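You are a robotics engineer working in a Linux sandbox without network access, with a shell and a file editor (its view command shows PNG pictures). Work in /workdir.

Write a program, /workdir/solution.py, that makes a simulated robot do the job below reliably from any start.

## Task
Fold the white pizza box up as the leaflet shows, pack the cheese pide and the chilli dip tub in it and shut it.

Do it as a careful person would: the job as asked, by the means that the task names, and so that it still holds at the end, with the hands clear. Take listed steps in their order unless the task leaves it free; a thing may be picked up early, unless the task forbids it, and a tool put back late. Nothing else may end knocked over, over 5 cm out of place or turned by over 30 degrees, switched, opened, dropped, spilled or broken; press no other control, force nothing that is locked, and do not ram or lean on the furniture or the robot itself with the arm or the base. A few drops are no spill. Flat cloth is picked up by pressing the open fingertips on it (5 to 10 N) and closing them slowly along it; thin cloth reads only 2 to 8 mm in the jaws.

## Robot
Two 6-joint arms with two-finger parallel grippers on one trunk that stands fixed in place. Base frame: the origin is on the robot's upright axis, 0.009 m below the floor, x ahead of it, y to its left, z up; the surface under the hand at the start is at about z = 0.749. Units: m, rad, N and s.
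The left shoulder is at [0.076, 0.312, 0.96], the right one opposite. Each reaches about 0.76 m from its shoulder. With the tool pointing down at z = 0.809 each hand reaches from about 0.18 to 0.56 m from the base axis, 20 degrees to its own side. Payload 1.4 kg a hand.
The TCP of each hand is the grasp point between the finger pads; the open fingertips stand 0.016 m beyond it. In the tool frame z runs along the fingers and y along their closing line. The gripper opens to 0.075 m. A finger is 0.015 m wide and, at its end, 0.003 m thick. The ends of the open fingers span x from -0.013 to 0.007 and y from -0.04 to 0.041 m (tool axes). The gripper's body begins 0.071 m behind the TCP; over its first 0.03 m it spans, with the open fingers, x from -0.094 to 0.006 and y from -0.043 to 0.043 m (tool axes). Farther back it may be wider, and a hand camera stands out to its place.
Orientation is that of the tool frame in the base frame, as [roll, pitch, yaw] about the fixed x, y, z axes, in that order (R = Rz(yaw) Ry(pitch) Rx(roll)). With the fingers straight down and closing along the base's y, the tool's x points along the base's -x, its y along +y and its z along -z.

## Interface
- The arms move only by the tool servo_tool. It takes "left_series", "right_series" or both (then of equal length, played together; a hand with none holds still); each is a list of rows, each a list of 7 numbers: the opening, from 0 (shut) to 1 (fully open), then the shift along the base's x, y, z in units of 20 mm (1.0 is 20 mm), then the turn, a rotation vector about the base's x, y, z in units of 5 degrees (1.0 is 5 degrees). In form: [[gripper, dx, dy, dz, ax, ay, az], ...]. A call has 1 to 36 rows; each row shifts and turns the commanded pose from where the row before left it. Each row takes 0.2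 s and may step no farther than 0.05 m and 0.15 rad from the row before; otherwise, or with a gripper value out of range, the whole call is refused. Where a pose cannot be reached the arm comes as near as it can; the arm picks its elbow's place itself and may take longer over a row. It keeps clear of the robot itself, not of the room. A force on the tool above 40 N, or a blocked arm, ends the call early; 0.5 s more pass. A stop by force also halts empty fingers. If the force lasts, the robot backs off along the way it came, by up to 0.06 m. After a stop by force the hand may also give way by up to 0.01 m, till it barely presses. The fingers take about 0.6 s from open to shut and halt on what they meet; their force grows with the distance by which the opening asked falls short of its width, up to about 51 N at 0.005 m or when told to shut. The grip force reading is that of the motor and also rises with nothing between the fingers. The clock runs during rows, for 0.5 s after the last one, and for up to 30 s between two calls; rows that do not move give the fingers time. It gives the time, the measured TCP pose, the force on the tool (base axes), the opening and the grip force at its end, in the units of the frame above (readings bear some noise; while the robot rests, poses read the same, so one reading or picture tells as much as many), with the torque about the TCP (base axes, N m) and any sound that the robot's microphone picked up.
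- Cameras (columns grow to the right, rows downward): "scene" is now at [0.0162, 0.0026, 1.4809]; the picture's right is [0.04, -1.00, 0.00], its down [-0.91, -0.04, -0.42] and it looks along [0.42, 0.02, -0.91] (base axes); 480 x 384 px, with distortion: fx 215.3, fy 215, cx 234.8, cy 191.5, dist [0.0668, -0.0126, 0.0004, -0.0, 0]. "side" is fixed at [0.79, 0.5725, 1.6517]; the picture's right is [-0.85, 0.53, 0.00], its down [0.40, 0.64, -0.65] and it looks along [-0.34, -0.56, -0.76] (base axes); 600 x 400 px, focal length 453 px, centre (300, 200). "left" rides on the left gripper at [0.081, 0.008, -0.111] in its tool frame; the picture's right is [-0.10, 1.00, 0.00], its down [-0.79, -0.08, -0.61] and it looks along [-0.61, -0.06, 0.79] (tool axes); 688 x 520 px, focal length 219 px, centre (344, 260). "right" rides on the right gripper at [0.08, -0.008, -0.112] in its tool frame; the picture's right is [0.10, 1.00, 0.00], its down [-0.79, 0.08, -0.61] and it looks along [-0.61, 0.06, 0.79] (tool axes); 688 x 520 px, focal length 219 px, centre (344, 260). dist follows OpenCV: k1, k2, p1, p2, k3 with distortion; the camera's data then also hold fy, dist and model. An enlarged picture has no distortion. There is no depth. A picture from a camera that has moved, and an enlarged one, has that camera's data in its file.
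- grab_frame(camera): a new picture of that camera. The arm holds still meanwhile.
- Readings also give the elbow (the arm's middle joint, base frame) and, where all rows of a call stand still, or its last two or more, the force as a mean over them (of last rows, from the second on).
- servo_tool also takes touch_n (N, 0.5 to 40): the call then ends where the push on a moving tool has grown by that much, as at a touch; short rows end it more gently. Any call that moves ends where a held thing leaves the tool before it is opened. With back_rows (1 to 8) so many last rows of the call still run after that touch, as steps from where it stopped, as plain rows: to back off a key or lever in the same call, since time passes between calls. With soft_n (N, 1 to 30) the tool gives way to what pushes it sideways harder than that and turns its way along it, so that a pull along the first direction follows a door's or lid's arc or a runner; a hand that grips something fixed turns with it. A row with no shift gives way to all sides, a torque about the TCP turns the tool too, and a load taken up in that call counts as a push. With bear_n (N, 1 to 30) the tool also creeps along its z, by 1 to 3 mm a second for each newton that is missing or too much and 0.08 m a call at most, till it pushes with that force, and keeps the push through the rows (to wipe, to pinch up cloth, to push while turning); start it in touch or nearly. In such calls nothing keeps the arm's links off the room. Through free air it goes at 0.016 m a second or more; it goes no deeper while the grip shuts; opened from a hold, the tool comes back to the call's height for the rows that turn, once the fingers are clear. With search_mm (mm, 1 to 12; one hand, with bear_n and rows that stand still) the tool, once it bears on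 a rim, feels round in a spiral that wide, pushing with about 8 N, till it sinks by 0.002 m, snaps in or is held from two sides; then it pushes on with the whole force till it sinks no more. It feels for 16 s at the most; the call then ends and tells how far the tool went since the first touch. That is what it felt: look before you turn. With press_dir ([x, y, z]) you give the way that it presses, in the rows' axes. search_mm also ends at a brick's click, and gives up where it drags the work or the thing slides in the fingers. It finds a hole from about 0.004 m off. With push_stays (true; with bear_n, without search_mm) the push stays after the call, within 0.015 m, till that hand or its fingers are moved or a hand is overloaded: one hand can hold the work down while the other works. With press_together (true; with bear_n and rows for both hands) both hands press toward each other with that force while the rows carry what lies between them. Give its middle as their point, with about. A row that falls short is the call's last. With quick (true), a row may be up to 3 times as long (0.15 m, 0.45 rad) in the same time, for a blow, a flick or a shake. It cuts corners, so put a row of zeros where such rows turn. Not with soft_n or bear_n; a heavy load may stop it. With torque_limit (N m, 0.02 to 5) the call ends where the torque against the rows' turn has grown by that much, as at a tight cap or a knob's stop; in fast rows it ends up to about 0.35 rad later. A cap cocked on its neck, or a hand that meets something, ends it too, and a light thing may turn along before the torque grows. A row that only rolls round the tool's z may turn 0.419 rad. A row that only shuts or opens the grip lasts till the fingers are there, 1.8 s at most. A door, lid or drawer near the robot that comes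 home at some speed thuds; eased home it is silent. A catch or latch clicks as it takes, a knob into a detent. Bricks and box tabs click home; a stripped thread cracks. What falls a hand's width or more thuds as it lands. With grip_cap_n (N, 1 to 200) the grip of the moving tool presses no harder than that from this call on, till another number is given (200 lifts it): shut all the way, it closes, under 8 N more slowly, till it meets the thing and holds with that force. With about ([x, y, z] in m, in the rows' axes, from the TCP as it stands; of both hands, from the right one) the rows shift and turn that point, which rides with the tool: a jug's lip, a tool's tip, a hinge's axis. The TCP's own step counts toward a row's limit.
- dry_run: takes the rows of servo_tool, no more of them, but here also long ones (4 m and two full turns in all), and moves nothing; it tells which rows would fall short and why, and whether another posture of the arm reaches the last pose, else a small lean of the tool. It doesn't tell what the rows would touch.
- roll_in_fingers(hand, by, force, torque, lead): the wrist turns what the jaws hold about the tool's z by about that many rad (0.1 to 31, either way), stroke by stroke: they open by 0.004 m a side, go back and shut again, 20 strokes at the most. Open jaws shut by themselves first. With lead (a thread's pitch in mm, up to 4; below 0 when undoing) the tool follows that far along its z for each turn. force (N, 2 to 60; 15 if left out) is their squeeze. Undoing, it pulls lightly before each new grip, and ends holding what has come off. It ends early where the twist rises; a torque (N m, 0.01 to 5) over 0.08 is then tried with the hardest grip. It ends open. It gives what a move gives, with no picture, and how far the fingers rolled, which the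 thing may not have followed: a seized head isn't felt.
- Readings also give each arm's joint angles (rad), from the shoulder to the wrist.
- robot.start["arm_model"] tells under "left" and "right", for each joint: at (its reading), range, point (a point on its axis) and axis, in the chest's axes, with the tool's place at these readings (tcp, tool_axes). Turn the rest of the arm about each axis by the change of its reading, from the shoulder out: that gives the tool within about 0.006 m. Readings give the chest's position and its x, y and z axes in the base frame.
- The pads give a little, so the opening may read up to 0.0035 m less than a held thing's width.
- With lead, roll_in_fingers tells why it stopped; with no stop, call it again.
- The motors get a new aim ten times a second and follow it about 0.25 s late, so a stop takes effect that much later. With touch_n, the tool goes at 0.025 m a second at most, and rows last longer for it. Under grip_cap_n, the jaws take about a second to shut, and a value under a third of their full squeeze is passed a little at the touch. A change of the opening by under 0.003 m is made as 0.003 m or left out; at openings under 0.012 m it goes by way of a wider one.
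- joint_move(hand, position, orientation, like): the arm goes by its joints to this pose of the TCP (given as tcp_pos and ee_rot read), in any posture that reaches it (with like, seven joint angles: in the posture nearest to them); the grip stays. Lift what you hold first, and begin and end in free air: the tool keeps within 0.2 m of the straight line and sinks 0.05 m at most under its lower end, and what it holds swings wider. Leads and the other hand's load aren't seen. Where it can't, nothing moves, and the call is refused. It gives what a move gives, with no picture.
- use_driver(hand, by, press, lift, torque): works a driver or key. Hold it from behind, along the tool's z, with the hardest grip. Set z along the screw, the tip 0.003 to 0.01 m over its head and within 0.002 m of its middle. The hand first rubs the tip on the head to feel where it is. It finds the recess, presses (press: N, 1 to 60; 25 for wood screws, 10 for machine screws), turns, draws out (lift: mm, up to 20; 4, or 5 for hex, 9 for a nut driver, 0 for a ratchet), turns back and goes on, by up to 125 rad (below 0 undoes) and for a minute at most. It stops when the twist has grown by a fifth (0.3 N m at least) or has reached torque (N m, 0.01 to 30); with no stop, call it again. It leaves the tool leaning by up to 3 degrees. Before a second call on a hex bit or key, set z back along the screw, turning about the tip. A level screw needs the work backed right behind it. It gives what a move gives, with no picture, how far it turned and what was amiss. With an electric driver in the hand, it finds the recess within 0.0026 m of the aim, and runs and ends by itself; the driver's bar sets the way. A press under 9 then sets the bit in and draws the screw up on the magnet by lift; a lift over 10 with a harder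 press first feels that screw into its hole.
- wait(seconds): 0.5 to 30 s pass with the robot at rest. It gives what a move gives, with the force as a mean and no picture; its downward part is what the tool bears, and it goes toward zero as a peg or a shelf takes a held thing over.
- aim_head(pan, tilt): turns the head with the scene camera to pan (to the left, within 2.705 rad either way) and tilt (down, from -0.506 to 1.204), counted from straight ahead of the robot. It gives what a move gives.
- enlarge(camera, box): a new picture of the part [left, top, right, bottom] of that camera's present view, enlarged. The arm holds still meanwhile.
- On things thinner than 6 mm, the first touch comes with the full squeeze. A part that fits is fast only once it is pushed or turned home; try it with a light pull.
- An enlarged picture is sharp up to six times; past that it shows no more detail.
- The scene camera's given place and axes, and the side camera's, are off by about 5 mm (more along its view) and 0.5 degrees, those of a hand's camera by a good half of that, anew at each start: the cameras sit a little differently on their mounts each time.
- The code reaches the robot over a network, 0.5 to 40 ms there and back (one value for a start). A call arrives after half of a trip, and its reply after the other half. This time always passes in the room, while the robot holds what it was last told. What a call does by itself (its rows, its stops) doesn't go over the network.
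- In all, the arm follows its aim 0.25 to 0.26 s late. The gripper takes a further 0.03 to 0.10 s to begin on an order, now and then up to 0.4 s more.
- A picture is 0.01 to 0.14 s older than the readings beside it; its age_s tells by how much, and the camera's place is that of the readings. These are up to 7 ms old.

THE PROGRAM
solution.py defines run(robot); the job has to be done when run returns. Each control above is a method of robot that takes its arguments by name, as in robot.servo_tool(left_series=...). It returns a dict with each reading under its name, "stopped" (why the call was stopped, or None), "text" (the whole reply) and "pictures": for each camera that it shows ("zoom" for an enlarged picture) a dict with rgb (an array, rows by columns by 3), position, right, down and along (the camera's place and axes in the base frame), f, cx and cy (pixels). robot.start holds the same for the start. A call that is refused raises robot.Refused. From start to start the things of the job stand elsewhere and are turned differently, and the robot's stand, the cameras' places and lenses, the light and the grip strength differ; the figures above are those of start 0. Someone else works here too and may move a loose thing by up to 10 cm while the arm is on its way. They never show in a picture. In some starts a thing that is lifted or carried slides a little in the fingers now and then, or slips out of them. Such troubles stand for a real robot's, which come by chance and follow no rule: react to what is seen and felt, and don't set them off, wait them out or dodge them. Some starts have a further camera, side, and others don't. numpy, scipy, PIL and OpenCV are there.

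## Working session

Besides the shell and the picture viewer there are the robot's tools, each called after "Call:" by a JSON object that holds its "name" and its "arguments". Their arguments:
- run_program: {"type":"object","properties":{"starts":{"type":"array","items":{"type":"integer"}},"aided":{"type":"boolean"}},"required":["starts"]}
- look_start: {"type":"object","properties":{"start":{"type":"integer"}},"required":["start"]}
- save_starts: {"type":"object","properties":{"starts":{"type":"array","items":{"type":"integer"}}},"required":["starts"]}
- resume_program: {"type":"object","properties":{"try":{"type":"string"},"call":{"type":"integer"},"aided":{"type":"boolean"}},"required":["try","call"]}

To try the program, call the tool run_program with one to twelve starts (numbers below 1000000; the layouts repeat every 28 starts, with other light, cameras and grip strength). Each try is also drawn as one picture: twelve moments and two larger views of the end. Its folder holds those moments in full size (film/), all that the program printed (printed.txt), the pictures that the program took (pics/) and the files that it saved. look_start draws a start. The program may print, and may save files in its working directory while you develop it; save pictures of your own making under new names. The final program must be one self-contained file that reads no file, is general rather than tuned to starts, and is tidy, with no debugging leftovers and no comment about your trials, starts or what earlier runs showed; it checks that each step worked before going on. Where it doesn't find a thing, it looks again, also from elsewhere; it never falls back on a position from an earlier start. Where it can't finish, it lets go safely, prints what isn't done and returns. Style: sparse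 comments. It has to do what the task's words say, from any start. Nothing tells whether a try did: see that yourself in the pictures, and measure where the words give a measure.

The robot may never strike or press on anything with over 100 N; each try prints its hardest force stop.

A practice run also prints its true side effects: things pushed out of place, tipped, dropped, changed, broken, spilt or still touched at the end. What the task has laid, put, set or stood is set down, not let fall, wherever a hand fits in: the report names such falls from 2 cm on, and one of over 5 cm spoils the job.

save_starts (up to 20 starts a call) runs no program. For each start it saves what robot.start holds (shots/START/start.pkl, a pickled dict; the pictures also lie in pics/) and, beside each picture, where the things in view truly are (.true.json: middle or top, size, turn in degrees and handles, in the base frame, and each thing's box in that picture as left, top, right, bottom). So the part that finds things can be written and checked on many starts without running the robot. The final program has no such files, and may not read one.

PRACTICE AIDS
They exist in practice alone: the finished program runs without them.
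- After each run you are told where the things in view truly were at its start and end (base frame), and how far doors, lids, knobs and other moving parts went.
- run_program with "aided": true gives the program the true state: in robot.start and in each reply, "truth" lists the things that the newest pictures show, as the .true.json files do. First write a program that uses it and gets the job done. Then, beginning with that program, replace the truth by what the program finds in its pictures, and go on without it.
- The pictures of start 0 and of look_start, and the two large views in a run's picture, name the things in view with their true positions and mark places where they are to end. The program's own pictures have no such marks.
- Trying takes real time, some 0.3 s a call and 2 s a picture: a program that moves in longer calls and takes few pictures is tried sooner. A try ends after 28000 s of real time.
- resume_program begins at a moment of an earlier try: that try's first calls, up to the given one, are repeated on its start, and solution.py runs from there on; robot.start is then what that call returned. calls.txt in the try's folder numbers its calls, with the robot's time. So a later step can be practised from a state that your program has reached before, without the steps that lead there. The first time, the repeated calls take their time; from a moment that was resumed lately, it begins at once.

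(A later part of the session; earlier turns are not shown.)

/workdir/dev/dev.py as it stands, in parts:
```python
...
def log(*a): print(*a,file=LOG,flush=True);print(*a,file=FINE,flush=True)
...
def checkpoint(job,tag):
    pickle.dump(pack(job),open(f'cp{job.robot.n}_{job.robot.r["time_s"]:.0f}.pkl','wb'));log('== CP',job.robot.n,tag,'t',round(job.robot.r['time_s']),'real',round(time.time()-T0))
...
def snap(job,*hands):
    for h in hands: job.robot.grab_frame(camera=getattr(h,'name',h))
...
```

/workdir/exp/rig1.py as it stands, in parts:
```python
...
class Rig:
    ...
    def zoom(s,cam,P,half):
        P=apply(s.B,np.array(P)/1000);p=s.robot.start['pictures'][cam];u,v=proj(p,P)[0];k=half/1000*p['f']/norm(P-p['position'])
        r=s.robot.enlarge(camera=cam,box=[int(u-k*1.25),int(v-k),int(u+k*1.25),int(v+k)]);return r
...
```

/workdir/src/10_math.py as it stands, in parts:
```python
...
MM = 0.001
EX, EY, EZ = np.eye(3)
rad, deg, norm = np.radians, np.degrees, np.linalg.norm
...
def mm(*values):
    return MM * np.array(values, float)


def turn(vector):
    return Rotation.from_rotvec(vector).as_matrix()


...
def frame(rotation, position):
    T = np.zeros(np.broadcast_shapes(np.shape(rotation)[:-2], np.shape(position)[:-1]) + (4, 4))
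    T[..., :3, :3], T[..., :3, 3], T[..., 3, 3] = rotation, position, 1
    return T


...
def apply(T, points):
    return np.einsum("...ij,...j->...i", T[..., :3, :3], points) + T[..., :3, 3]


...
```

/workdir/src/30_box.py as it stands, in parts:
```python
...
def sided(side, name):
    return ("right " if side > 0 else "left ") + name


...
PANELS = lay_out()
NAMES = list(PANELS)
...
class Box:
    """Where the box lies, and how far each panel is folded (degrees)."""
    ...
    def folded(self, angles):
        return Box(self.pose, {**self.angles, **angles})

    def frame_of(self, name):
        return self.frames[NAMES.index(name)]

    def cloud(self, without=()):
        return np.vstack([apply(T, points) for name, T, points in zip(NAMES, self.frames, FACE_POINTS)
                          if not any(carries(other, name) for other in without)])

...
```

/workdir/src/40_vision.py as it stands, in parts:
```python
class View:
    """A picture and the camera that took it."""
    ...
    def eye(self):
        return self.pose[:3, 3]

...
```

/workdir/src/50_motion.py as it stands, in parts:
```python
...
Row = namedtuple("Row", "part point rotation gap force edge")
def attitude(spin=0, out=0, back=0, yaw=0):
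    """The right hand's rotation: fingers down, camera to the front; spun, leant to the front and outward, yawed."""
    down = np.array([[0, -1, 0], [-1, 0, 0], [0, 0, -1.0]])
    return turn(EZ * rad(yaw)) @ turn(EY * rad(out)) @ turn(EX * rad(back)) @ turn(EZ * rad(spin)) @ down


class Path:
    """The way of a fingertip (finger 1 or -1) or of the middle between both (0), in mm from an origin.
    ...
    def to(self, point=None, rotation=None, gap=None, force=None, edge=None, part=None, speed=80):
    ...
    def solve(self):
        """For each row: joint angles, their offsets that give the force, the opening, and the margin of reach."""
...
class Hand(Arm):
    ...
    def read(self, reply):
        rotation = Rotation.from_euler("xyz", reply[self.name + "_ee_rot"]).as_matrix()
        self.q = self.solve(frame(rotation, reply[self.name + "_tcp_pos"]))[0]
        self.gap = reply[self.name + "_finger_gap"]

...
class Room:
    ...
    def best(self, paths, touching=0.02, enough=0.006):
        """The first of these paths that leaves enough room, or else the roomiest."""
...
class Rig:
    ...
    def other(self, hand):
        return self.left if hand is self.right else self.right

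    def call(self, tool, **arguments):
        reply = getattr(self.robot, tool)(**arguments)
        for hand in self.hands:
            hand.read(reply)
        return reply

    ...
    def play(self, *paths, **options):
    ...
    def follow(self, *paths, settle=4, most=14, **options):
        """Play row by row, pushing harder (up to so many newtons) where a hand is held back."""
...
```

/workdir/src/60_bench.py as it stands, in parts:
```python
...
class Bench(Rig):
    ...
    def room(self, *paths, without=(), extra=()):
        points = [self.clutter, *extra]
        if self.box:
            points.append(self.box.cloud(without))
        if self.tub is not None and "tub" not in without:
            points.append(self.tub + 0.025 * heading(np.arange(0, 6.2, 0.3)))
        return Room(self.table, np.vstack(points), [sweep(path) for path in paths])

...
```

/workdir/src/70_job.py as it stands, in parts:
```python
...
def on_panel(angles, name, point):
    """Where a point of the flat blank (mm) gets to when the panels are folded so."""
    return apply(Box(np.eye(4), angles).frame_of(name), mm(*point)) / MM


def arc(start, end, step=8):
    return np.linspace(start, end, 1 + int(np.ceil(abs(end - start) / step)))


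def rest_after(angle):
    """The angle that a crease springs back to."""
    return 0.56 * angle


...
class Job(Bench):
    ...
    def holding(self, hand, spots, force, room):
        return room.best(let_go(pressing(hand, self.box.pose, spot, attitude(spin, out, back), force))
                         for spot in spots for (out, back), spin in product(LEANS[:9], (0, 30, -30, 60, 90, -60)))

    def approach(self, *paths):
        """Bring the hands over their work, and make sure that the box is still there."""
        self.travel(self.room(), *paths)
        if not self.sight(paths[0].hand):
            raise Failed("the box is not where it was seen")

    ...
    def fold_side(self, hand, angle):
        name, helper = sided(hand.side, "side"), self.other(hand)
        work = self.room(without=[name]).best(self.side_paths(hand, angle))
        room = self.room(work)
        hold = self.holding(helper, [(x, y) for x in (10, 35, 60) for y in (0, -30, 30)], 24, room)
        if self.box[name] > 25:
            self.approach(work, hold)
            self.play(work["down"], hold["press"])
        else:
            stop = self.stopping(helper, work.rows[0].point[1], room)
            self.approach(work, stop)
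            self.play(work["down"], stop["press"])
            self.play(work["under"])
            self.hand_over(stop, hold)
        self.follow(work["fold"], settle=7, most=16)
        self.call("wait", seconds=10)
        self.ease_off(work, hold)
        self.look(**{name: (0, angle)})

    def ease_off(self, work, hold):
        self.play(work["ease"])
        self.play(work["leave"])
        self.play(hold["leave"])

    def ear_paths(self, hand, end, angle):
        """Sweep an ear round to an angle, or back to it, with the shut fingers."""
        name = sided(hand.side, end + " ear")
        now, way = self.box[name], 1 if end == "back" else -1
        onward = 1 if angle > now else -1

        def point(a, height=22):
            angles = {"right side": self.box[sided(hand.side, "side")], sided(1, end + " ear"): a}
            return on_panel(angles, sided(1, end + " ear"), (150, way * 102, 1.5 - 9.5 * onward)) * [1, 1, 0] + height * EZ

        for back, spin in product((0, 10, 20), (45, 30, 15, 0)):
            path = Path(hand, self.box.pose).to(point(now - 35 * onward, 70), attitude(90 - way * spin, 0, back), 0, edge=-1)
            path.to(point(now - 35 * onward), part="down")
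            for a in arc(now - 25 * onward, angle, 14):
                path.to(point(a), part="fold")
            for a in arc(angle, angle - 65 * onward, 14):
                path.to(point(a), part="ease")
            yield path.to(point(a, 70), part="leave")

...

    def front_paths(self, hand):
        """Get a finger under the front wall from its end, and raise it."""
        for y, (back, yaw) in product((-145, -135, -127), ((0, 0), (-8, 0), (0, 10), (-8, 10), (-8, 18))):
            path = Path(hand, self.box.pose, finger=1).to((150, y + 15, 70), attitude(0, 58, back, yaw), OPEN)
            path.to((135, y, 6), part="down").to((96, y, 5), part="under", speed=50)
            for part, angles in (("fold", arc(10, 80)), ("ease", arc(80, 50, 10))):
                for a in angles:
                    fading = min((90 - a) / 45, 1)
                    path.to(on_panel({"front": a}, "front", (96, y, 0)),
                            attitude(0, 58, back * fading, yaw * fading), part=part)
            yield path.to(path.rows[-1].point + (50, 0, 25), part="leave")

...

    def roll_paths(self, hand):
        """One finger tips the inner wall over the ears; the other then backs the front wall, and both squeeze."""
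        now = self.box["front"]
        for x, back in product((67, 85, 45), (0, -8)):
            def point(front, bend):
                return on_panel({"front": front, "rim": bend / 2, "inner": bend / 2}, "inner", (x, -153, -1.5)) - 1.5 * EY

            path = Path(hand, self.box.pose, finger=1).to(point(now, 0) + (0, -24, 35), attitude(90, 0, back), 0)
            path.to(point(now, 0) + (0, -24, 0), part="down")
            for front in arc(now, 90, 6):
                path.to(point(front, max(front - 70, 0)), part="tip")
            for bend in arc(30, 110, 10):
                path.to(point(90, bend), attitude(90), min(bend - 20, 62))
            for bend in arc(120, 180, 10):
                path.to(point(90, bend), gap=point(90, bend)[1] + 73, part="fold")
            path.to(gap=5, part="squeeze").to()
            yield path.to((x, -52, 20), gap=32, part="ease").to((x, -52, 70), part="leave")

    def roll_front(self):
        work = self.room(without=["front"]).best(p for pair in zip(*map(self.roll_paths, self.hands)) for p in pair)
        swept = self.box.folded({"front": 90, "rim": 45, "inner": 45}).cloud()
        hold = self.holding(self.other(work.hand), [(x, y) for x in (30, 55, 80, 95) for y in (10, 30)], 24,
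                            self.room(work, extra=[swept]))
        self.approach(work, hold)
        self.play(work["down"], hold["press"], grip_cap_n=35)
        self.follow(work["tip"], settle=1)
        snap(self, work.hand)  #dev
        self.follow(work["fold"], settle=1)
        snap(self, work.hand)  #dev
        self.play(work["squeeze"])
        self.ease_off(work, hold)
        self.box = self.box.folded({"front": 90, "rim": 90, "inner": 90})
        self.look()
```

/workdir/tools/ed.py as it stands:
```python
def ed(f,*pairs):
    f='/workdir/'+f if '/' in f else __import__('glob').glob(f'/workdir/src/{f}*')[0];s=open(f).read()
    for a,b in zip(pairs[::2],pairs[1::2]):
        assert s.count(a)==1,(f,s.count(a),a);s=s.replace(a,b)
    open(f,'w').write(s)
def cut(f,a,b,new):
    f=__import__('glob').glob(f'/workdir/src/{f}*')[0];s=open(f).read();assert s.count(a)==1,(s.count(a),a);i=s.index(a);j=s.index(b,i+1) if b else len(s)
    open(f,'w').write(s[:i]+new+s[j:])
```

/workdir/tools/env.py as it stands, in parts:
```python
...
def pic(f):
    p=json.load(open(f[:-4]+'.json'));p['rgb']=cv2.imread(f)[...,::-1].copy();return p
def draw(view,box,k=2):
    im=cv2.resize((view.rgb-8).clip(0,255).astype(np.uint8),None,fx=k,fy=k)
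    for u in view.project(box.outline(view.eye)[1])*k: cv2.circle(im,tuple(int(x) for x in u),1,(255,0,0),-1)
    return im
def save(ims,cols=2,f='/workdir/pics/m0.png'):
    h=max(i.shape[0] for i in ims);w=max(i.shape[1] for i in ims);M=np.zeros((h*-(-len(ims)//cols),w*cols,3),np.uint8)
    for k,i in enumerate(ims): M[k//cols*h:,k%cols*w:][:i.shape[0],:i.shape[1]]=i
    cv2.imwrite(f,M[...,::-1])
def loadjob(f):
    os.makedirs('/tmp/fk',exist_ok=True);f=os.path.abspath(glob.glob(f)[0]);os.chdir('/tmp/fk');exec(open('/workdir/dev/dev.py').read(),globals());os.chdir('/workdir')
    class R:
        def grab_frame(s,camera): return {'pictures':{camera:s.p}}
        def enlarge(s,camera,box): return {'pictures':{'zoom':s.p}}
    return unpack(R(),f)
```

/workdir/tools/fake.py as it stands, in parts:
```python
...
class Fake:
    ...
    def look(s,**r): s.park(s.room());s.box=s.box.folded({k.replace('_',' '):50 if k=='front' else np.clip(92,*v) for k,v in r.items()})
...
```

```bash
cd /workdir && python3 - <<'E'
exec(open('tools/ed.py').read())
ed('30','''    def frame_of(self, name):''','''    def seen_from(self, side):
        """The box in its own frame, mirrored so that this side is the right one."""
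        swap = {"left": sided(-side, ""), "right": sided(side, "")}
        names = (name.partition(" ") for name in NAMES)
        return Box(np.eye(4), {swap.get(a, a) + c: self[a + b + c] for a, b, c in names})

    def frame_of(self, name):''')
ed('70','return 0.56 * angle','return 0.6 * angle - 3')
cut('70','    def ear_paths','    def front_paths','''    def turn_paths(self, hand, part, grips, goal):
        """Pinch a panel and turn it about its crease; the paths that get nearest to the goal come first."""
        box, name = self.box.seen_from(hand.side), sided(1, part)
        now, paths = box[name], []
        for point, rotation in grips:
            def at(angle, spin=None, rise=0):
                T, S = (box.folded({name: a}).frame_of(name) for a in (angle, angle if spin is None else spin))
                return apply(T, mm(*point)) / MM + rise * EZ, S[:3, :3] @ rotation

            angles = arc(now, goal, 6)
            probe = Path(hand, self.box.pose, rows=[Row("", *at(a), 0, (0, 0, 0), 0) for a in angles])
            angles = angles[probe.solve()[3] > 0.12]
            if len(angles) < 2 or abs(angles[0] - now) > 52:
                continue
            first, last = angles[[0, -1]]
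            path = Path(hand, self.box.pose).to(*at(now, first, 45), 36).to(*at(now, first), part="down")
            path.to(*at(first), 0, part="grip", speed=30).to()
            for a in arc(first, last, 14):
                path.to(*at(a), part="fold")
            for a in arc(last, max(rest_after(last) + 5, first), 14):
                path.to(*at(a), part="ease")
            path.to(gap=26).to().to(*at(a, rise=45), part="leave")
            paths.append((abs(goal - last) // 10, path))
        return [path for _, path in sorted(paths, key=lambda pair: pair[0])]

    def fold_ear(self, hand, end, angle):
        name, way = sided(hand.side, end + " ear"), 1 if end == "back" else -1
        upright = turn(EY * np.pi / 2)
        grips = [((146, way * y, 1.5), upright @ attitude(spin + 90 - 90 * way, 0, -way * lean))
                 for lean in (0, 12) for y, spin in ((106, 0), (114, 180))]
        work = self.room(without=[name]).best(self.turn_paths(hand, end + " ear", grips, angle), touching=0.04)
        hold = self.holding(self.other(hand), [(x, y) for x in (30, 55, 80) for y in (0, -20, 20)], 16, self.room(work))
        self.approach(work, hold)
        self.play(work["down"], hold["press"])
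        self.play(work["grip"], grip_cap_n=40)
        self.play(work["fold"])
        self.call("wait", seconds=6)
        self.ease_off(work, hold)
        self.look(**{sided(hand.side, "side"): (60, 110), name: (-15, 140)})

''')
ed('70','''        self.look(**{name: (0, angle)})''','''        self.look(**{name: (0, angle)}, **{sided(hand.side, end): (-16, 6) for end in ("front ear", "back ear")})''')
E
tools/build <<'E'
def script(job,resumed):
    job.box=job.box.folded({'right front ear':-10,'right back ear':-10})
    job.fold_ear(job.right,'front',155)
    job.fold_ear(job.right,'back',160)
    if job.box['right back ear']<88: job.fold_ear(job.right,'back',160)
    job.fold_ear(job.left,'front',155)
    job.fold_ear(job.left,'back',160)
    if job.box['left back ear']<88: job.fold_ear(job.left,'back',160)
    checkpoint(job,'ears')
E
cat > tools/fk <<'E'
#!/bin/bash
cd /workdir; python3 tools/fake.py "$@"; grep -E "plan|why|ERR|CP|REACH" /tmp/fk/log.txt | tr -s ' \n' ' ' | sed 's/ why/\n why/g'; echo
E
chmod +x tools/fk; tools/fk 25 runs/025_start25/cp197*
```

```text
 why 0 right reach 0.06 down [-0.64 -0.16 2.65 0.52 1.65 2. ] plate -10 down h99
 why 1 right plate -28 down h99
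 why 2 right plate -9 fold h139
 why 3 right plate -32 fold h139 ERROR Failed('no way for the hand within reach') [('fold_ear', 1186), ('best', 661)] 
```

```bash
cd /workdir && python3 - <<'E'
exec(open('tools/ed.py').read())
ed('70','for lean in (0, 12) for y, spin in ((106, 0), (114, 180))]','for lean in (0, -12, 12, -22) for y, spin in ((107, 0), (114, 180))]')
E
cat > tools/rebuild <<'E'
#!/bin/bash
cd /workdir; sed -n '/^def script/,$p' solution.py > /tmp/script.py; tools/build < /tmp/script.py
E
chmod +x tools/rebuild; tools/rebuild; tools/fk 25 runs/025_start25/cp197*
```

```text
 plan right 12 #4 plan left 11 #0 plan right 16 #0 plan left 6 #212 plan left 13 #0 plan right 13 #30 plan left 13 #0 plan right 9 #20 == CP 234 ears t 83 real 5 
```

Call:
{"name": "resume_program", "arguments": {"try": "025_start25", "call": 197, "aided": true}}

```text
start 25: the program ran to its end; ended at 528 s after 73 calls; force stops 0; side effects: none; picture: runs/026_start25/film.png
truly, at the start (base frame, m): white pizza box middle [0.47, -0.112, 0.747], turned -96.0 degrees; cheese pide middle [0.39, 0.215, 0.763], turned -36.0 degrees; white pizza box inside top [0.471, -0.112, 0.749], turned -96.0 degrees; chilli dip tub middle [0.371, -0.325, 0.762], turned -95.0 degrees; white pizza box right front ear middle [0.359, -0.246, 0.747], turned to -0.0 degrees (shut 90.0, open 0.0); white pizza box left front ear middle [0.388, 0.041, 0.747], turned to -0.0 degrees (shut 90.0, open 0.0); white pizza box inner wall middle [0.325, -0.097, 0.747], turned to 0.0 degrees (shut 90.0, open 0.0); white pizza box right side middle [0.455, -0.256, 0.747], turned to 0.0 degrees (shut 90.0, open 0.0); white pizza box wall top middle [0.35, -0.1, 0.747], turned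 to -0.0 degrees (shut 90.0, open 0.0); white pizza box front wall middle [0.376, -0.103, 0.747], turned to -0.0 degrees (shut 90.0, open 0.0); white pizza box left side middle [0.484, 0.031, 0.747], turned to 0.0 degrees (shut 90.0, open 0.0); pide board middle [0.39, 0.215, 0.749], turned -124.0 degrees; white pizza box right back ear middle [0.548, -0.265, 0.747], turned to 0.0 degrees (shut 90.0, open 0.0); white pizza box back wall middle [0.563, -0.122, 0.747], turned to -0.0 degrees (shut 90.0, open 0.0); white pizza box left back ear middle [0.578, 0.021, 0.747], turned to 0.0 degrees (shut 90.0, open 0.0); white pizza box right lid wing middle [0.641, -0.265, 0.747], turned to 0.0 degrees (shut 90.0, open 0.0)
truly, at the end (base frame, m): white pizza box middle [0.376, -0.084, 0.747], turned -95.0 degrees; cheese pide middle [0.39, 0.215, 0.763], turned -36.0 degrees; white pizza box inside top [0.378, -0.084, 0.749], turned -95.0 degrees; chilli dip tub middle [0.41, -0.376, 0.762], turned -96.0 degrees; white pizza box right side middle [0.365, -0.207, 0.77], turned to 84.8 degrees (shut 90.0, open 0.0); white pizza box right front ear middle [0.281, -0.177, 0.772], turned to 51.2 degrees (shut 90.0, open 0.0); pide board middle [0.39, 0.215, 0.749], turned -124.0 degrees; white pizza box right back ear middle [0.434, -0.188, 0.772], turned to 92.9 degrees (shut 90.0, open 0.0)
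truly, parts that move: white pizza box right front ear turns from 90 (shut) to 0 (open) degrees: -0 at the start, -23.4 to 89.6 on the way, 51.2 at the end; white pizza box left front ear turns from 90 (shut) to 0 (open) degrees: -0 at the start, -13.6 to 154 on the way, 90.7 at the end; white pizza box inner wall turns from 90 (shut) to 0 (open) degrees: 0 at the start, 0 to 0 on the way, -0 at the end; white pizza box right side turns from 90 (shut) to 0 (open) degrees: 0 at the start, 0 to 144.3 on the way, 84.8 at the end; white pizza box wall top turns from 90 (shut) to 0 (open) degrees: -0 at the start, -0 to -0 on the way, -0 at the end; white pizza box front wall turns from 90 (shut) to 0 (open) degrees: -0 at the start, -0 to 0.3 on the way, 0.1 at the end; white pizza box left side turns from 90 (shut) to 0 (open) degrees: 0 at the start, 0 to 141 on the way, 78.9 at the end; white pizza box right back ear turns from 90 (shut) to 0 (open) degrees: 0 at the start, -23.3 to 156.2 on the way, 92.9 at the end
```

```bash
cd /workdir && tools/lg 'leave|plan'
```

```text
#### 026_start25
resume /workdir/runs/025_start25/cp197_319.pkl
 sight right 198 2.0
 r.down (132 -113 25) e(0 1 0) F(0 0 0) l.press (27 1 6) e(-3 1 3) F(0 0 -17) 
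 r.grip (132 -114 24) e(0 0 -1) F(0 0 1) g2 
 r.fold (78 -67 29) e(0 1 -1) F(1 0 1) g2 RF=90
 r.ease (85 -94 29) e(0 -1 0) F(0 0 0) RF=51
 look 209 415/429 [372. -84.] -95 [-4. -1.] RS=84/85 RF=47/51 LS=82/84
 sight right 184 2.4
 r.down (131 108 28) e(0 1 3) F(0 0 -1) l.press (26 -20 5) e(-4 0 2) F(0 0 -16) 
 r.grip (130 107 26) e(0 0 1) F(0 0 0) g2 
 r.fold (101 41 29) e(1 3 1) F(0 -1 0) g2 RB=143
 r.ease (86 71 32) e(1 1 2) F(0 -1 -1) RB=84
 look 221 395/416 [373. -85.] -95 [-3. -1.] RS=85/85 RF=47/51 RB=84/84 LS=82/84
 sight right 214 0.8
 r.down (79 75 33) e(0 2 3) F(-1 0 -1) l.press (25 2 7) e(-5 2 4) F(0 0 -17) 
 r.grip (78 69 29) e(0 1 -1) F(0 0 0) g2 RB=90
 r.fold (105 29 27) e(-3 4 0) F(2 0 1) g2 RB=156
 r.ease (79 62 30) e(1 0 -1) F(0 0 0) RB=93
 look 233 396/423 [373. -85.] -95 [-4. -1.] RS=84/85 RF=47/51 RB=93/93 LS=82/84
 sight left 137 0.6
 l.down (126 -105 28) e(1 2 2) F(0 0 -2) r.press (28 3 3) e(-2 3 0) F(0 0 -16) 
 l.grip (108 -100 29) e(2 2 1) F(0 0 -1) g2 LS=82 LF=30
 l.fold (110 -33 29) e(1 0 1) F(0 0 -1) g2 LF=154
 l.ease (87 -62 32) e(0 3 1) F(0 0 -1) LF=91
 look 246 391/429 [373. -85.] -95 [-4. -1.] RS=84/85 RF=47/51 RB=93/93 LS=81/82 LF=91/91
 sight left 183 1.3
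 l.down (124 108 29) e(-2 1 3) F(0 0 -1) r.press (26 2 4) e(-4 2 1) F(1 0 -16) 
 l.grip (125 109 27) e(0 2 1) F(0 0 0) g2 
 l.fold (101 39 30) e(-1 2 1) F(0 0 0) g2 LB=142
 l.ease (87 69 32) e(0 -1 1) F(0 0 0) LB=83
 look 258 387/435 [373. -85.] -95 [-3. -1.] RS=84/85 RF=47/51 RB=92/93 LS=80/81 LF=92/91 LB=83/83
 sight left 217 1.8
 l.down (81 75 37) e(0 2 3) F(-1 0 -1) r.press (29 4 4) e(-1 4 1) F(0 0 -17) 
 l.grip (85 62 30) e(4 2 -4) F(0 0 0) g2 LB=100
 l.fold (105 33 26) e(-6 8 -2) F(4 -1 2) g3 LS=78 LB=150
 l.ease (84 60 30) e(2 1 -3) F(0 0 1) LB=90
 look 270 387/435 [372. -85.] -95 [-4. -1.] RS=84/85 RF=47/51 RB=93/93 LS=78/79 LF=91/91 LB=90/90
== CP 270 ears t 528 real 326
```

```bash
cd /workdir && python3 - <<'E'
exec(open('tools/ed.py').read())
cut('70','    def front_paths','    def roll_paths','''    def tip_paths(self, hand, wall, angle):
        """Hold a side and stand the box on a wall that lies on the table, which folds that wall."""
        box, panel = self.box.seen_from(hand.side), PANELS[wall]
        way = panel.out[1]
        for shift, lean in product((0.09, 0.12, 0.06, 0.15, 0.03), (-20, -12) if way < 0 else (32, 24, 16)):
            grip = box.frame_of("right side") @ frame(turn(EY * np.pi / 2) @ attitude(0, 0, lean), mm(140, -30 * way - 4, 1.5))

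            def at(a, rise=0):
                R = turn(-panel.axis * rad(a))
                T = frame(R, panel.pivot - R @ panel.pivot - shift * panel.out * (1 - np.cos(rad(a)))) @ grip
                return T[:3, 3] / MM + rise * EZ, T[:3, :3]

            path = Path(hand, self.box.pose).to(*at(0, 50), 36).to(*at(0), part="down")
            path.to(gap=0, part="grip", speed=30).to()
            for a in arc(0, angle):
                path.to(*at(a), force=(0, 0, -3 * min(a / 30, 1)), part="fold")
            for a in arc(angle, 0):
                path.to(*at(a), force=(0, 0, 0), part="ease")
            yield path.to(gap=36, part="leave").to().to(*at(0, 50))

    def raise_wall(self, wall, angle):
        paths = (path for pair in zip(*(self.tip_paths(hand, wall, angle) for hand in self.hands)) for path in pair)
        work = self.room(without=["base"]).best(paths)
        self.approach(work)
        self.play(work["down"])
        self.play(work["grip"], grip_cap_n=50)
        self.play(work["fold"])
        snap(self, "scene")  #dev
        self.call("wait", seconds=8)
        self.play(work["ease"])
        self.play(work["leave"])
        self.look(**{wall: (0, 90)})

''')
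E
tools/build <<'E'
def script(job,resumed):
    job.fold_ear(job.right,'front',155)
    checkpoint(job,'ears')
    job.raise_wall('front',88)
    checkpoint(job,'front')
    job.roll_front()
    checkpoint(job,'rolled')
    job.raise_wall('back',88)
    checkpoint(job,'back')
E
tools/fk 25 runs/026_start25/cp270*
```

```text
 plan right 16 #0 plan left 9 #30 == CP 280 ears t 24 real 1 ERROR ValueError('need at least one array to concatenate') [('raise_wall', 1218), ('room', 801), ('cloud', 315), ('vstack', 292)] 
```

```bash
cd /workdir && python3 - <<'E'
exec(open('tools/ed.py').read())
ed('60','        if self.box:\n','        if self.box and "base" not in without:\n')
E
tools/rebuild; tools/fk 25 runs/026_start25/cp270*
```

```text
 plan right 16 #0 plan left 9 #30 == CP 280 ears t 24 real 1 plan left 17 #2 == CP 289 front t 35 real 1 plan left 16 #8 plan right 2 #282 == CP 323 rolled t 68 real 4
 why 0 left reach -1.29 ease [0.45 1.56 0.24 2.24 1.12 0.35]
 why 5 right reach -0.86 ease [-0.18 1.7 0.24 2.39 1.81 -0.04]
 why 10 left reach -1.24 ease [0.46 1.68 0.24 2.42 1.04 0.2 ]
 why 15 right reach -0.78 ease [-0.16 1.63 0.24 2.32 1.78 -0.06]
 why 20 left reach -0.78 ease [0.49 1.62 0.24 2.32 1.05 0.3 ]
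 why 25 right reach -0.89 ease [-0.15 1.56 0.24 2.24 1.76 -0.08] plate -7 down h139 ERROR Failed('no way for the hand within reach') [('raise_wall', 1218), ('best', 661)] 
```

Call:
{"name": "resume_program", "arguments": {"try": "026_start25", "call": 270, "aided": true}}

```text
start 25: the program ran to its end; ended at 623 s after 40 calls; force stops 0; side effects: st box is still touched; st box inner is still touched; picture: runs/027_start25/film.png
truly, at the start (base frame, m): white pizza box middle [0.47, -0.112, 0.747], turned -96.0 degrees; cheese pide middle [0.39, 0.215, 0.763], turned -36.0 degrees; white pizza box inside top [0.471, -0.112, 0.749], turned -96.0 degrees; chilli dip tub middle [0.371, -0.325, 0.762], turned -95.0 degrees; white pizza box right front ear middle [0.359, -0.246, 0.747], turned to -0.0 degrees (shut 90.0, open 0.0); white pizza box left front ear middle [0.388, 0.041, 0.747], turned to -0.0 degrees (shut 90.0, open 0.0); white pizza box inner wall middle [0.325, -0.097, 0.747], turned to 0.0 degrees (shut 90.0, open 0.0); white pizza box right side middle [0.455, -0.256, 0.747], turned to 0.0 degrees (shut 90.0, open 0.0); white pizza box wall top middle [0.35, -0.1, 0.747], turned to -0.0 degrees (shut 90.0, open 0.0); white pizza box front wall middle [0.376, -0.103, 0.747], turned to -0.0 degrees (shut 90.0, open 0.0); white pizza box left side middle [0.484, 0.031, 0.747], turned to 0.0 degrees (shut 90.0, open 0.0); pide board middle [0.39, 0.215, 0.749], turned -124.0 degrees; white pizza box right back ear middle [0.548, -0.265, 0.747], turned to 0.0 degrees (shut 90.0, open 0.0); white pizza box back wall middle [0.563, -0.122, 0.747], turned to -0.0 degrees (shut 90.0, open 0.0); white pizza box left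 back ear middle [0.578, 0.021, 0.747], turned to 0.0 degrees (shut 90.0, open 0.0); white pizza box right lid wing middle [0.641, -0.265, 0.747], turned to 0.0 degrees (shut 90.0, open 0.0)
truly, at the end (base frame, m): white pizza box middle [0.363, -0.082, 0.747], turned -99.0 degrees; cheese pide middle [0.39, 0.215, 0.763], turned -36.0 degrees; white pizza box inside top [0.365, -0.082, 0.749], turned -99.0 degrees; chilli dip tub middle [0.41, -0.376, 0.762], turned -96.0 degrees; white pizza box right side middle [0.343, -0.204, 0.77], turned to 84.3 degrees (shut 90.0, open 0.0); white pizza box right back ear middle [0.421, -0.191, 0.772], turned to 76.1 degrees (shut 90.0, open 0.0); white pizza box inner wall middle [0.298, -0.071, 0.82], turned to 5.9 degrees (shut 90.0, open 0.0); white pizza box wall top middle [0.293, -0.07, 0.796], turned to 6.8 degrees (shut 90.0, open 0.0); white pizza box front wall middle [0.292, -0.07, 0.77], turned to 90.4 degrees (shut 90.0, open 0.0); white pizza box left front ear middle [0.311, 0.026, 0.775], turned to 90.9 degrees (shut 90.0, open 0.0); white pizza box right front ear middle [0.281, -0.165, 0.772], turned to 90.2 degrees (shut 90.0, open 0.0); white pizza box back wall middle [0.456, -0.097, 0.747], turned to 0.0 degrees (shut 90.0, open 0.0); white pizza box left side middle [0.383, 0.043, 0.769], turned to 77.5 degrees (shut 90.0, open 0.0); white pizza box right lid wing middle [0.525, -0.243, 0.747], turned to 0.8 degrees (shut 90.0, open 0.0); white pizza box left back ear middle [0.448, 0.008, 0.775], turned to 86.8 degrees (shut 90.0, open 0.0); white pizza box lid middle [0.544, -0.111, 0.747], turned to 0.0 degrees (shut 90.0, open 0.0)
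truly, parts that move: white pizza box right front ear turns from 90 (shut) to 0 (open) degrees: -0 at the start, -10.4 to 153.7 on the way, 90.2 at the end; white pizza box left front ear turns from 90 (shut) to 0 (open) degrees: -0 at the start, -1.2 to 154 on the way, 90.9 at the end; white pizza box inner wall turns from 90 (shut) to 0 (open) degrees: 0 at the start, 0 to 6.3 on the way, 5.9 at the end; white pizza box right side turns from 90 (shut) to 0 (open) degrees: 0 at the start, 0 to 86.4 on the way, 84.3 at the end; white pizza box wall top turns from 90 (shut) to 0 (open) degrees: -0 at the start, -0 to 7.2 on the way, 6.8 at the end; white pizza box front wall turns from 90 (shut) to 0 (open) degrees: -0 at the start, -0 to 90.4 on the way, 90.4 at the end; white pizza box left side turns from 90 (shut) to 0 (open) degrees: 0 at the start, 0 to 83.8 on the way, 77.5 at the end; white pizza box right back ear turns from 90 (shut) to 0 (open) degrees: 0 at the start, -10.4 to 156.2 on the way, 76.1 at the end
```

```bash
cd /workdir && tools/lg 'leave|plan|why'
```

```text
#### 027_start25
resume /workdir/runs/026_start25/cp270_528.pkl
 sight right 160 0.9
 r.down (95 -94 30) e(-1 1 1) F(0 0 -1) l.press (30 4 7) e(0 4 4) F(-1 0 -18) 
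 r.grip (95 -94 28) e(-1 0 -1) F(0 -1 1) g2 RF=46
 r.fold (107 -31 27) e(-1 2 0) F(0 0 0) g2 RS=84 RF=154
 r.ease (85 -63 29) e(-1 1 -1) F(0 0 0) RF=90
 look 283 385/437 [372. -85.] -96 [-4. -1.] RS=83/84 RF=43/90 RB=93/93 LS=78/79 LF=91/91 LB=90/90
== CP 283 ears t 568 real 242
 sight left 216 1.3
 l.down (125 29 23) e(0 3 3) F(-1 0 -1) 
 l.grip (125 27 20) e(0 1 0) F(0 0 0) g2 LB=87
 l.fold (119 1 102) e(-7 0 3) F(2 -3 -1) g2 front=72 LS=83 box+[-10 -6 68 -7 72]
 l.ease (125 31 31) e(-1 5 11) F(-1 -1 -2) g2 front=40 back=12 lid=3 LS=78 box+[ -2 7 -48 3 -58]
 look 295 389/436 [359. -82.] -99 [-4. -1.] front=39/38 RS=83/84 RF=43/89 RB=93/93 LS=76/78 LF=90/89 LB=87/87
== CP 295 front t 601 real 277
 sight left 200 0.8
 l.down (44 -161 53) e(-1 1 2) F(0 0 -1) r.press (93 32 3) e(-2 2 0) F(1 0 -23) RB=76
 !! 310 left hand out of reach, approached as far as the arm can: row 1 (row 1: the arm would meet the other arm; short by 0.009 m and 0.017 rad)
ERROR Failed('the arm stopped short: out of reach') [('roll_front', 1254), ('follow', 726), ('send', 709)]
```

```bash
cd /workdir && python3 - <<'E'
exec(open('tools/ed.py').read())
cut('70','    def roll_paths',None,'''    def roll_paths(self, hand):
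        """One finger tips the inner wall over the ears; the other then backs the front wall, and both squeeze."""
        now = self.box["front"]
        for x, out in product((67, 85, 45), (28, 36, 18)):
            def point(front, bend):
                return on_panel({"front": front, "rim": bend / 2, "inner": bend / 2}, "inner", (x, -153, -1.5)) - 1.5 * EY

            path = Path(hand, self.box.pose, finger=1).to(point(now, 0) + (0, -24, 35), attitude(90, out), 0)
            path.to(point(now, 0) + (0, -24, 0), part="down")
            for front in arc(now, 90, 6):
                path.to(point(front, max(front - 70, 0)), part="tip")
            for bend in arc(30, 110, 10):
                path.to(point(90, bend), attitude(90, out, bend / 7), min(bend - 20, 48))
            for bend in arc(120, 180, 10):
                path.to(point(90, bend), attitude(90, out, (180 - bend) / 5), point(90, bend)[1] + 73, part="fold")
            path.to(gap=5, part="squeeze").to()
            yield path.to((x, -52, 20), gap=32, part="ease").to((x, -52, 70), part="leave")

    def roll_front(self):
        work = self.room(without=["front"]).best(p for pair in zip(*map(self.roll_paths, self.hands)) for p in pair)
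        swept = self.box.folded({"front": 90, "rim": 45, "inner": 45}).cloud()
        hold = self.holding(self.other(work.hand), [(x, y) for x in (10, 30, 50) for y in (10, 25)], 24,
                            self.room(work, extra=[swept]))
        self.approach(work, hold)
        self.play(work["down"], hold["press"], grip_cap_n=35)
        self.follow(work["tip"], settle=1)
        snap(self, work.hand)  #dev
        self.follow(work["fold"], settle=1)
        snap(self, work.hand)  #dev
        self.play(work["squeeze"])
        snap(self, work.hand)  #dev
        self.ease_off(work, hold)
        snap(self, work.hand)  #dev
        self.box = self.box.folded({"front": 90, "rim": 90, "inner": 90})
        self.look()
''')
E
tools/build <<'E'
def script(job,resumed):
    job.box=job.box.folded({'right front ear':89})
    job.roll_front()
    checkpoint(job,'rolled')
    job.raise_wall('back',55)
    checkpoint(job,'back')
E
tools/fk 25 runs/027_start25/cp295*
cat > /tmp/t.py <<'E'
exec(open('/workdir/tools/env.py').read())
job=loadjob('runs/027_start25/cp295*')
fs=sorted(glob.glob('runs/027_start25/pics/*zoom.png'))
v=View(pic(fs[-1]),job.correction,job.gains)
save([cv2.resize(pic(fs[-2])['rgb'],None,fx=2,fy=2,interpolation=cv2.INTER_CUBIC),draw(v,job.box,2)])
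E
python3 /tmp/t.py
```

```text
 plan left 4 #12 plan right 13 #30 == CP 333 rolled t 33 real 1 plan left 8 #18 == CP 342 back t 44 real 1 
```

View /workdir/pics/m0.png

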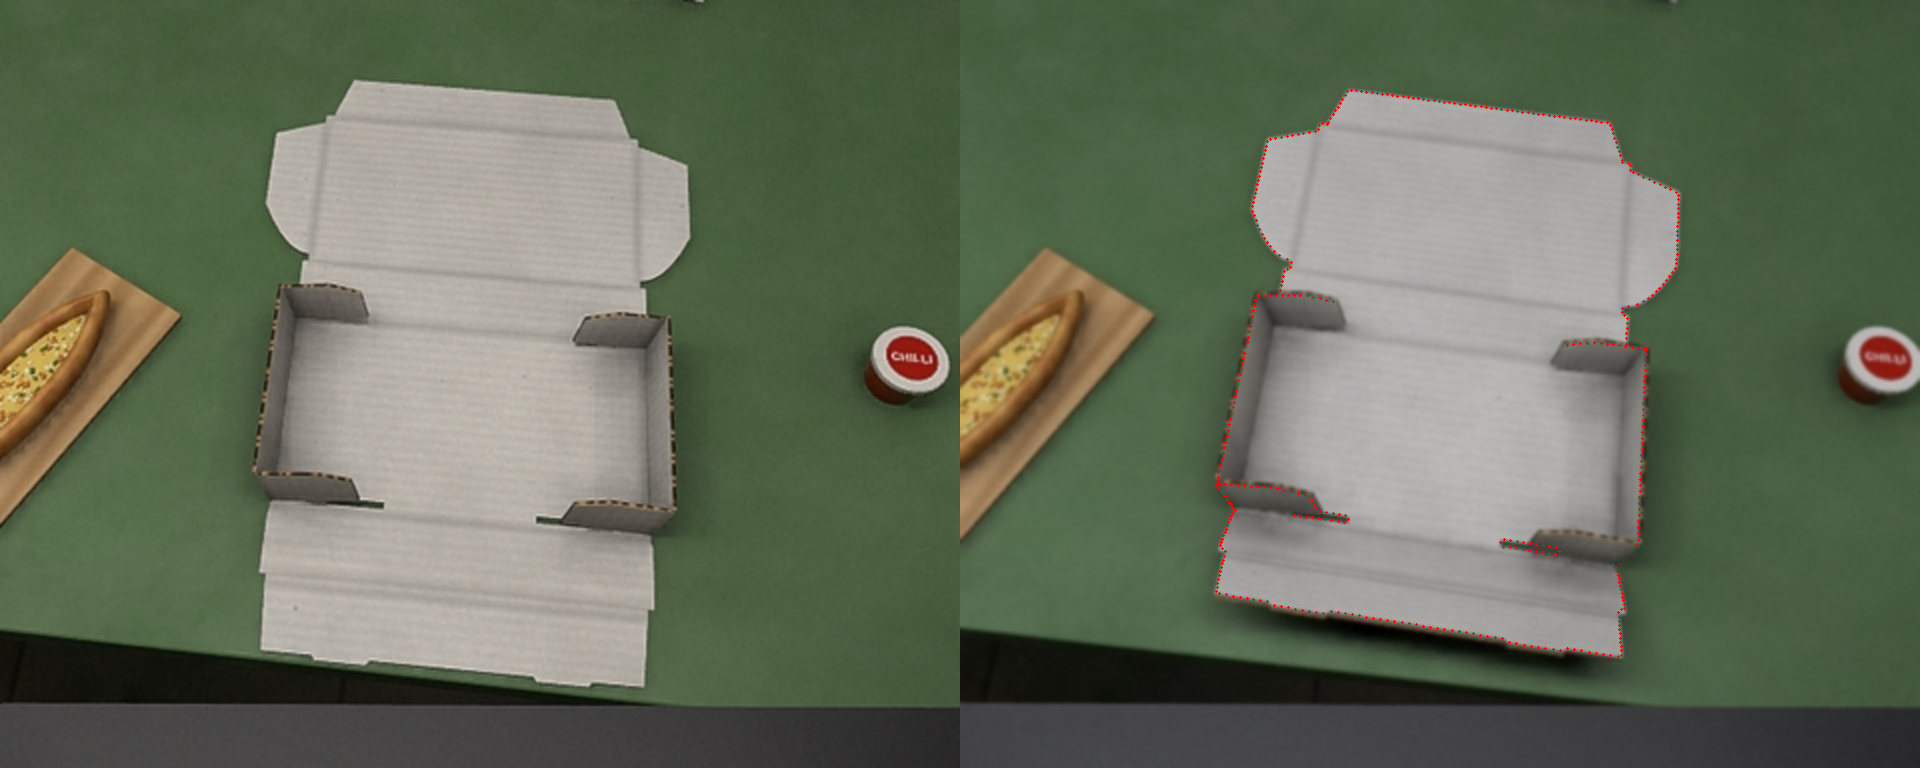

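Call:
{"name": "resume_program", "arguments": {"try": "027_start25", "call": 295, "aided": true}}

```text
start 25: the program ran to its end; ended at 633 s after 30 calls; force stops 0; side effects: st box front is still touched; st box inner is still touched; picture: runs/028_start25/film.png
truly, at the start (base frame, m): white pizza box middle [0.47, -0.112, 0.747], turned -96.0 degrees; cheese pide middle [0.39, 0.215, 0.763], turned -36.0 degrees; white pizza box inside top [0.471, -0.112, 0.749], turned -96.0 degrees; chilli dip tub middle [0.371, -0.325, 0.762], turned -95.0 degrees; white pizza box right front ear middle [0.359, -0.246, 0.747], turned to -0.0 degrees (shut 90.0, open 0.0); white pizza box left front ear middle [0.388, 0.041, 0.747], turned to -0.0 degrees (shut 90.0, open 0.0); white pizza box inner wall middle [0.325, -0.097, 0.747], turned to 0.0 degrees (shut 90.0, open 0.0); white pizza box right side middle [0.455, -0.256, 0.747], turned to 0.0 degrees (shut 90.0, open 0.0); white pizza box wall top middle [0.35, -0.1, 0.747], turned to -0.0 degrees (shut 90.0, open 0.0); white pizza box front wall middle [0.376, -0.103, 0.747], turned to -0.0 degrees (shut 90.0, open 0.0); white pizza box left side middle [0.484, 0.031, 0.747], turned to 0.0 degrees (shut 90.0, open 0.0); pide board middle [0.39, 0.215, 0.749], turned -124.0 degrees; white pizza box right back ear middle [0.548, -0.265, 0.747], turned to 0.0 degrees (shut 90.0, open 0.0); white pizza box back wall middle [0.563, -0.122, 0.747], turned to -0.0 degrees (shut 90.0, open 0.0); white pizza box left back ear middle [0.578, 0.021, 0.747], turned to 0.0 degrees (shut 90.0, open 0.0); white pizza box right lid wing middle [0.641, -0.265, 0.747], turned to 0.0 degrees (shut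 90.0, open 0.0)
truly, at the end (base frame, m): white pizza box middle [0.369, -0.085, 0.747], turned -99.0 degrees; cheese pide middle [0.39, 0.215, 0.763], turned -36.0 degrees; white pizza box inside top [0.371, -0.085, 0.749], turned -99.0 degrees; chilli dip tub middle [0.41, -0.376, 0.762], turned -96.0 degrees; white pizza box wall top middle [0.309, -0.075, 0.789], turned to 122.1 degrees (shut 90.0, open 0.0); white pizza box inner wall middle [0.326, -0.078, 0.77], turned to 6.7 degrees (shut 90.0, open 0.0); white pizza box front wall middle [0.302, -0.074, 0.77], turned to 100.6 degrees (shut 90.0, open 0.0); white pizza box left front ear middle [0.349, 0.047, 0.77], turned to 170.0 degrees (shut 90.0, open 0.0); white pizza box back wall middle [0.462, -0.099, 0.747], turned to 0.0 degrees (shut 90.0, open 0.0); white pizza box left side middle [0.389, 0.045, 0.768], turned to 64.8 degrees (shut 90.0, open 0.0); white pizza box right back ear middle [0.419, -0.201, 0.778], turned to 92.6 degrees (shut 90.0, open 0.0); white pizza box right side middle [0.349, -0.214, 0.768], turned to 66.5 degrees (shut 90.0, open 0.0); white pizza box right front ear middle [0.31, -0.203, 0.77], turned to 170.3 degrees (shut 90.0, open 0.0); white pizza box left back ear middle [0.454, 0.011, 0.778], turned to 86.8 degrees (shut 90.0, open 0.0); white pizza box lid middle [0.55, -0.113, 0.747], turned to -0.0 degrees (shut 90.0, open 0.0); white pizza box right lid wing middle [0.532, -0.246, 0.747], turned to 0.8 degrees (shut 90.0, open 0.0)
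truly, parts that move: white pizza box right front ear turns from 90 (shut) to 0 (open) degrees: -0 at the start, -0 to 171.3 on the way, 170.3 at the end; white pizza box left front ear turns from 90 (shut) to 0 (open) degrees: -0 at the start, -0 to 171.3 on the way, 170 at the end; white pizza box inner wall turns from 90 (shut) to 0 (open) degrees: 0 at the start, 0 to 12 on the way, 6.7 at the end; white pizza box right side turns from 90 (shut) to 0 (open) degrees: 0 at the start, 0 to 84.8 on the way, 66.5 at the end; white pizza box wall top turns from 90 (shut) to 0 (open) degrees: -0 at the start, -0 to 122.1 on the way, 122.1 at the end; white pizza box front wall turns from 90 (shut) to 0 (open) degrees: -0 at the start, -0 to 108.5 on the way, 100.6 at the end; white pizza box left side turns from 90 (shut) to 0 (open) degrees: 0 at the start, 0 to 82.9 on the way, 64.8 at the end; white pizza box right back ear turns from 90 (shut) to 0 (open) degrees: 0 at the start, 0 to 92.9 on the way, 92.6 at the end
```

```bash
cd /workdir && grep -v plan runs/028*/fine.txt | sed 's/  */ /g' | cut -c1-170
```

```text
resume /workdir/runs/027_start25/cp295_601.pkl
 sight left 231 1.2
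 l.down (45 -161 52) e(0 2 2) F(-1 0 -2) r.press (7 9 4) e(-3 -1 1) F(1 0 -24) 
 0 l.tip (47 -152 50) e(2 -2 0) F(0 0 -1) 
 1 l.tip (47 -153 50) e(2 -15 -1) F(-1 2 -2) front=38
 2 l.tip (48 -151 53) e(3 -18 -3) F(-1 4 -2) 
 3 l.tip (48 -141 64) e(3 -13 2) F(-2 6 -6) front=49
 4 l.tip (48 -135 68) e(3 -14 1) F(-3 8 -8) front=52 rim=3 inner=3
 5 l.tip (43 -90 75) e(-2 24 4) F(-2 5 -6) front=75 rim=8 inner=7
 6 l.tip (41 -85 75) e(-4 23 0) F(0 2 -1) front=79 rim=6 inner=6
 7 l.tip (43 -93 78) e(-2 5 -2) F(0 1 0) front=76 rim=6 inner=5
 8 l.tip (45 -90 80) e(0 -3 -2) F(1 1 1) front=78 rim=5 inner=5
 9 l.tip (45 -78 82) e(0 -2 -1) F(1 2 1) front=85 rim=5 inner=5
 10 l.tip (46 -68 82) e(1 -3 -1) F(1 2 1) front=91 rim=6 inner=5
 11 l.tip (45 -64 82) e(0 -5 1) F(0 3 -1) front=91 rim=9 inner=7 RF=100 LF=94
 12 l.tip (46 -60 80) e(1 -6 2) F(-1 4 -3) front=93 rim=12 inner=10 RF=125 LF=104
 13 l.tip (46 -50 77) e(1 0 3) F(-1 5 -5) front=99 rim=16 inner=12 RS=78 RF=145 LS=73 LF=131
 14 l.tip (46 -41 73) e(1 4 3) F(-2 5 -5) front=103 rim=20 inner=12 RS=72 RF=150 LS=71 LF=146
 15 l.tip (46 -36 70) e(1 6 5) F(-3 4 -6) front=104 rim=28 inner=12 RS=70 RF=149 LS=69 LF=148
 16 l.tip (44 -33 65) e(-1 7 5) F(-3 4 -7) front=105 rim=37 inner=12 RS=68 RF=150 LS=68 LF=149
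 17 l.tip (43 -30 59) e(-2 8 5) F(-3 3 -6) front=106 rim=46 inner=12 RS=67 RF=149 LS=67 LF=149
 18 l.tip (43 -28 55) e(-2 10 6) F(-3 2 -7) front=107 rim=54 inner=12 RS=66 RF=150 LS=66 LF=150
 19 l.tip (42 -27 53) e(-3 12 10) F(-4 2 -9) front=108 rim=57 inner=12 RS=66 RF=153 LS=66 LF=153
 20 l.tip (42 -26 52) e(-3 13 9) F(-4 0 -9) front=108 rim=59 inner=11 RS=65 RF=154 LS=65 LF=154
 l.tip (42 -26 52) e(-3 13 9) F(-4 0 -9) front=108 rim=59 inner=11 RS=65 RF=154 LS=65 LF=154
 0 l.fold (40 -29 45) e(-5 11 8) F(-3 -1 -9) rim=75 RF=162 LF=162
 1 l.fold (39 -30 43) e(-6 12 10) F(-3 -2 -11) rim=82 RF=165 LF=165
 2 l.fold (38 -39 31) e(-7 6 3) F(-2 -3 -9) rim=114 inner=9 RF=171 LF=171
 !! 325 stopped in row 1 (left hand): the held thing left the tool; the commanded pose is now the measured one
ERROR Failed('the arm stopped short: stopped in row 1 (left hand): the held thing left the tool; the commanded pose is now the measured one') [('roll_front', 1256), ('fol
```

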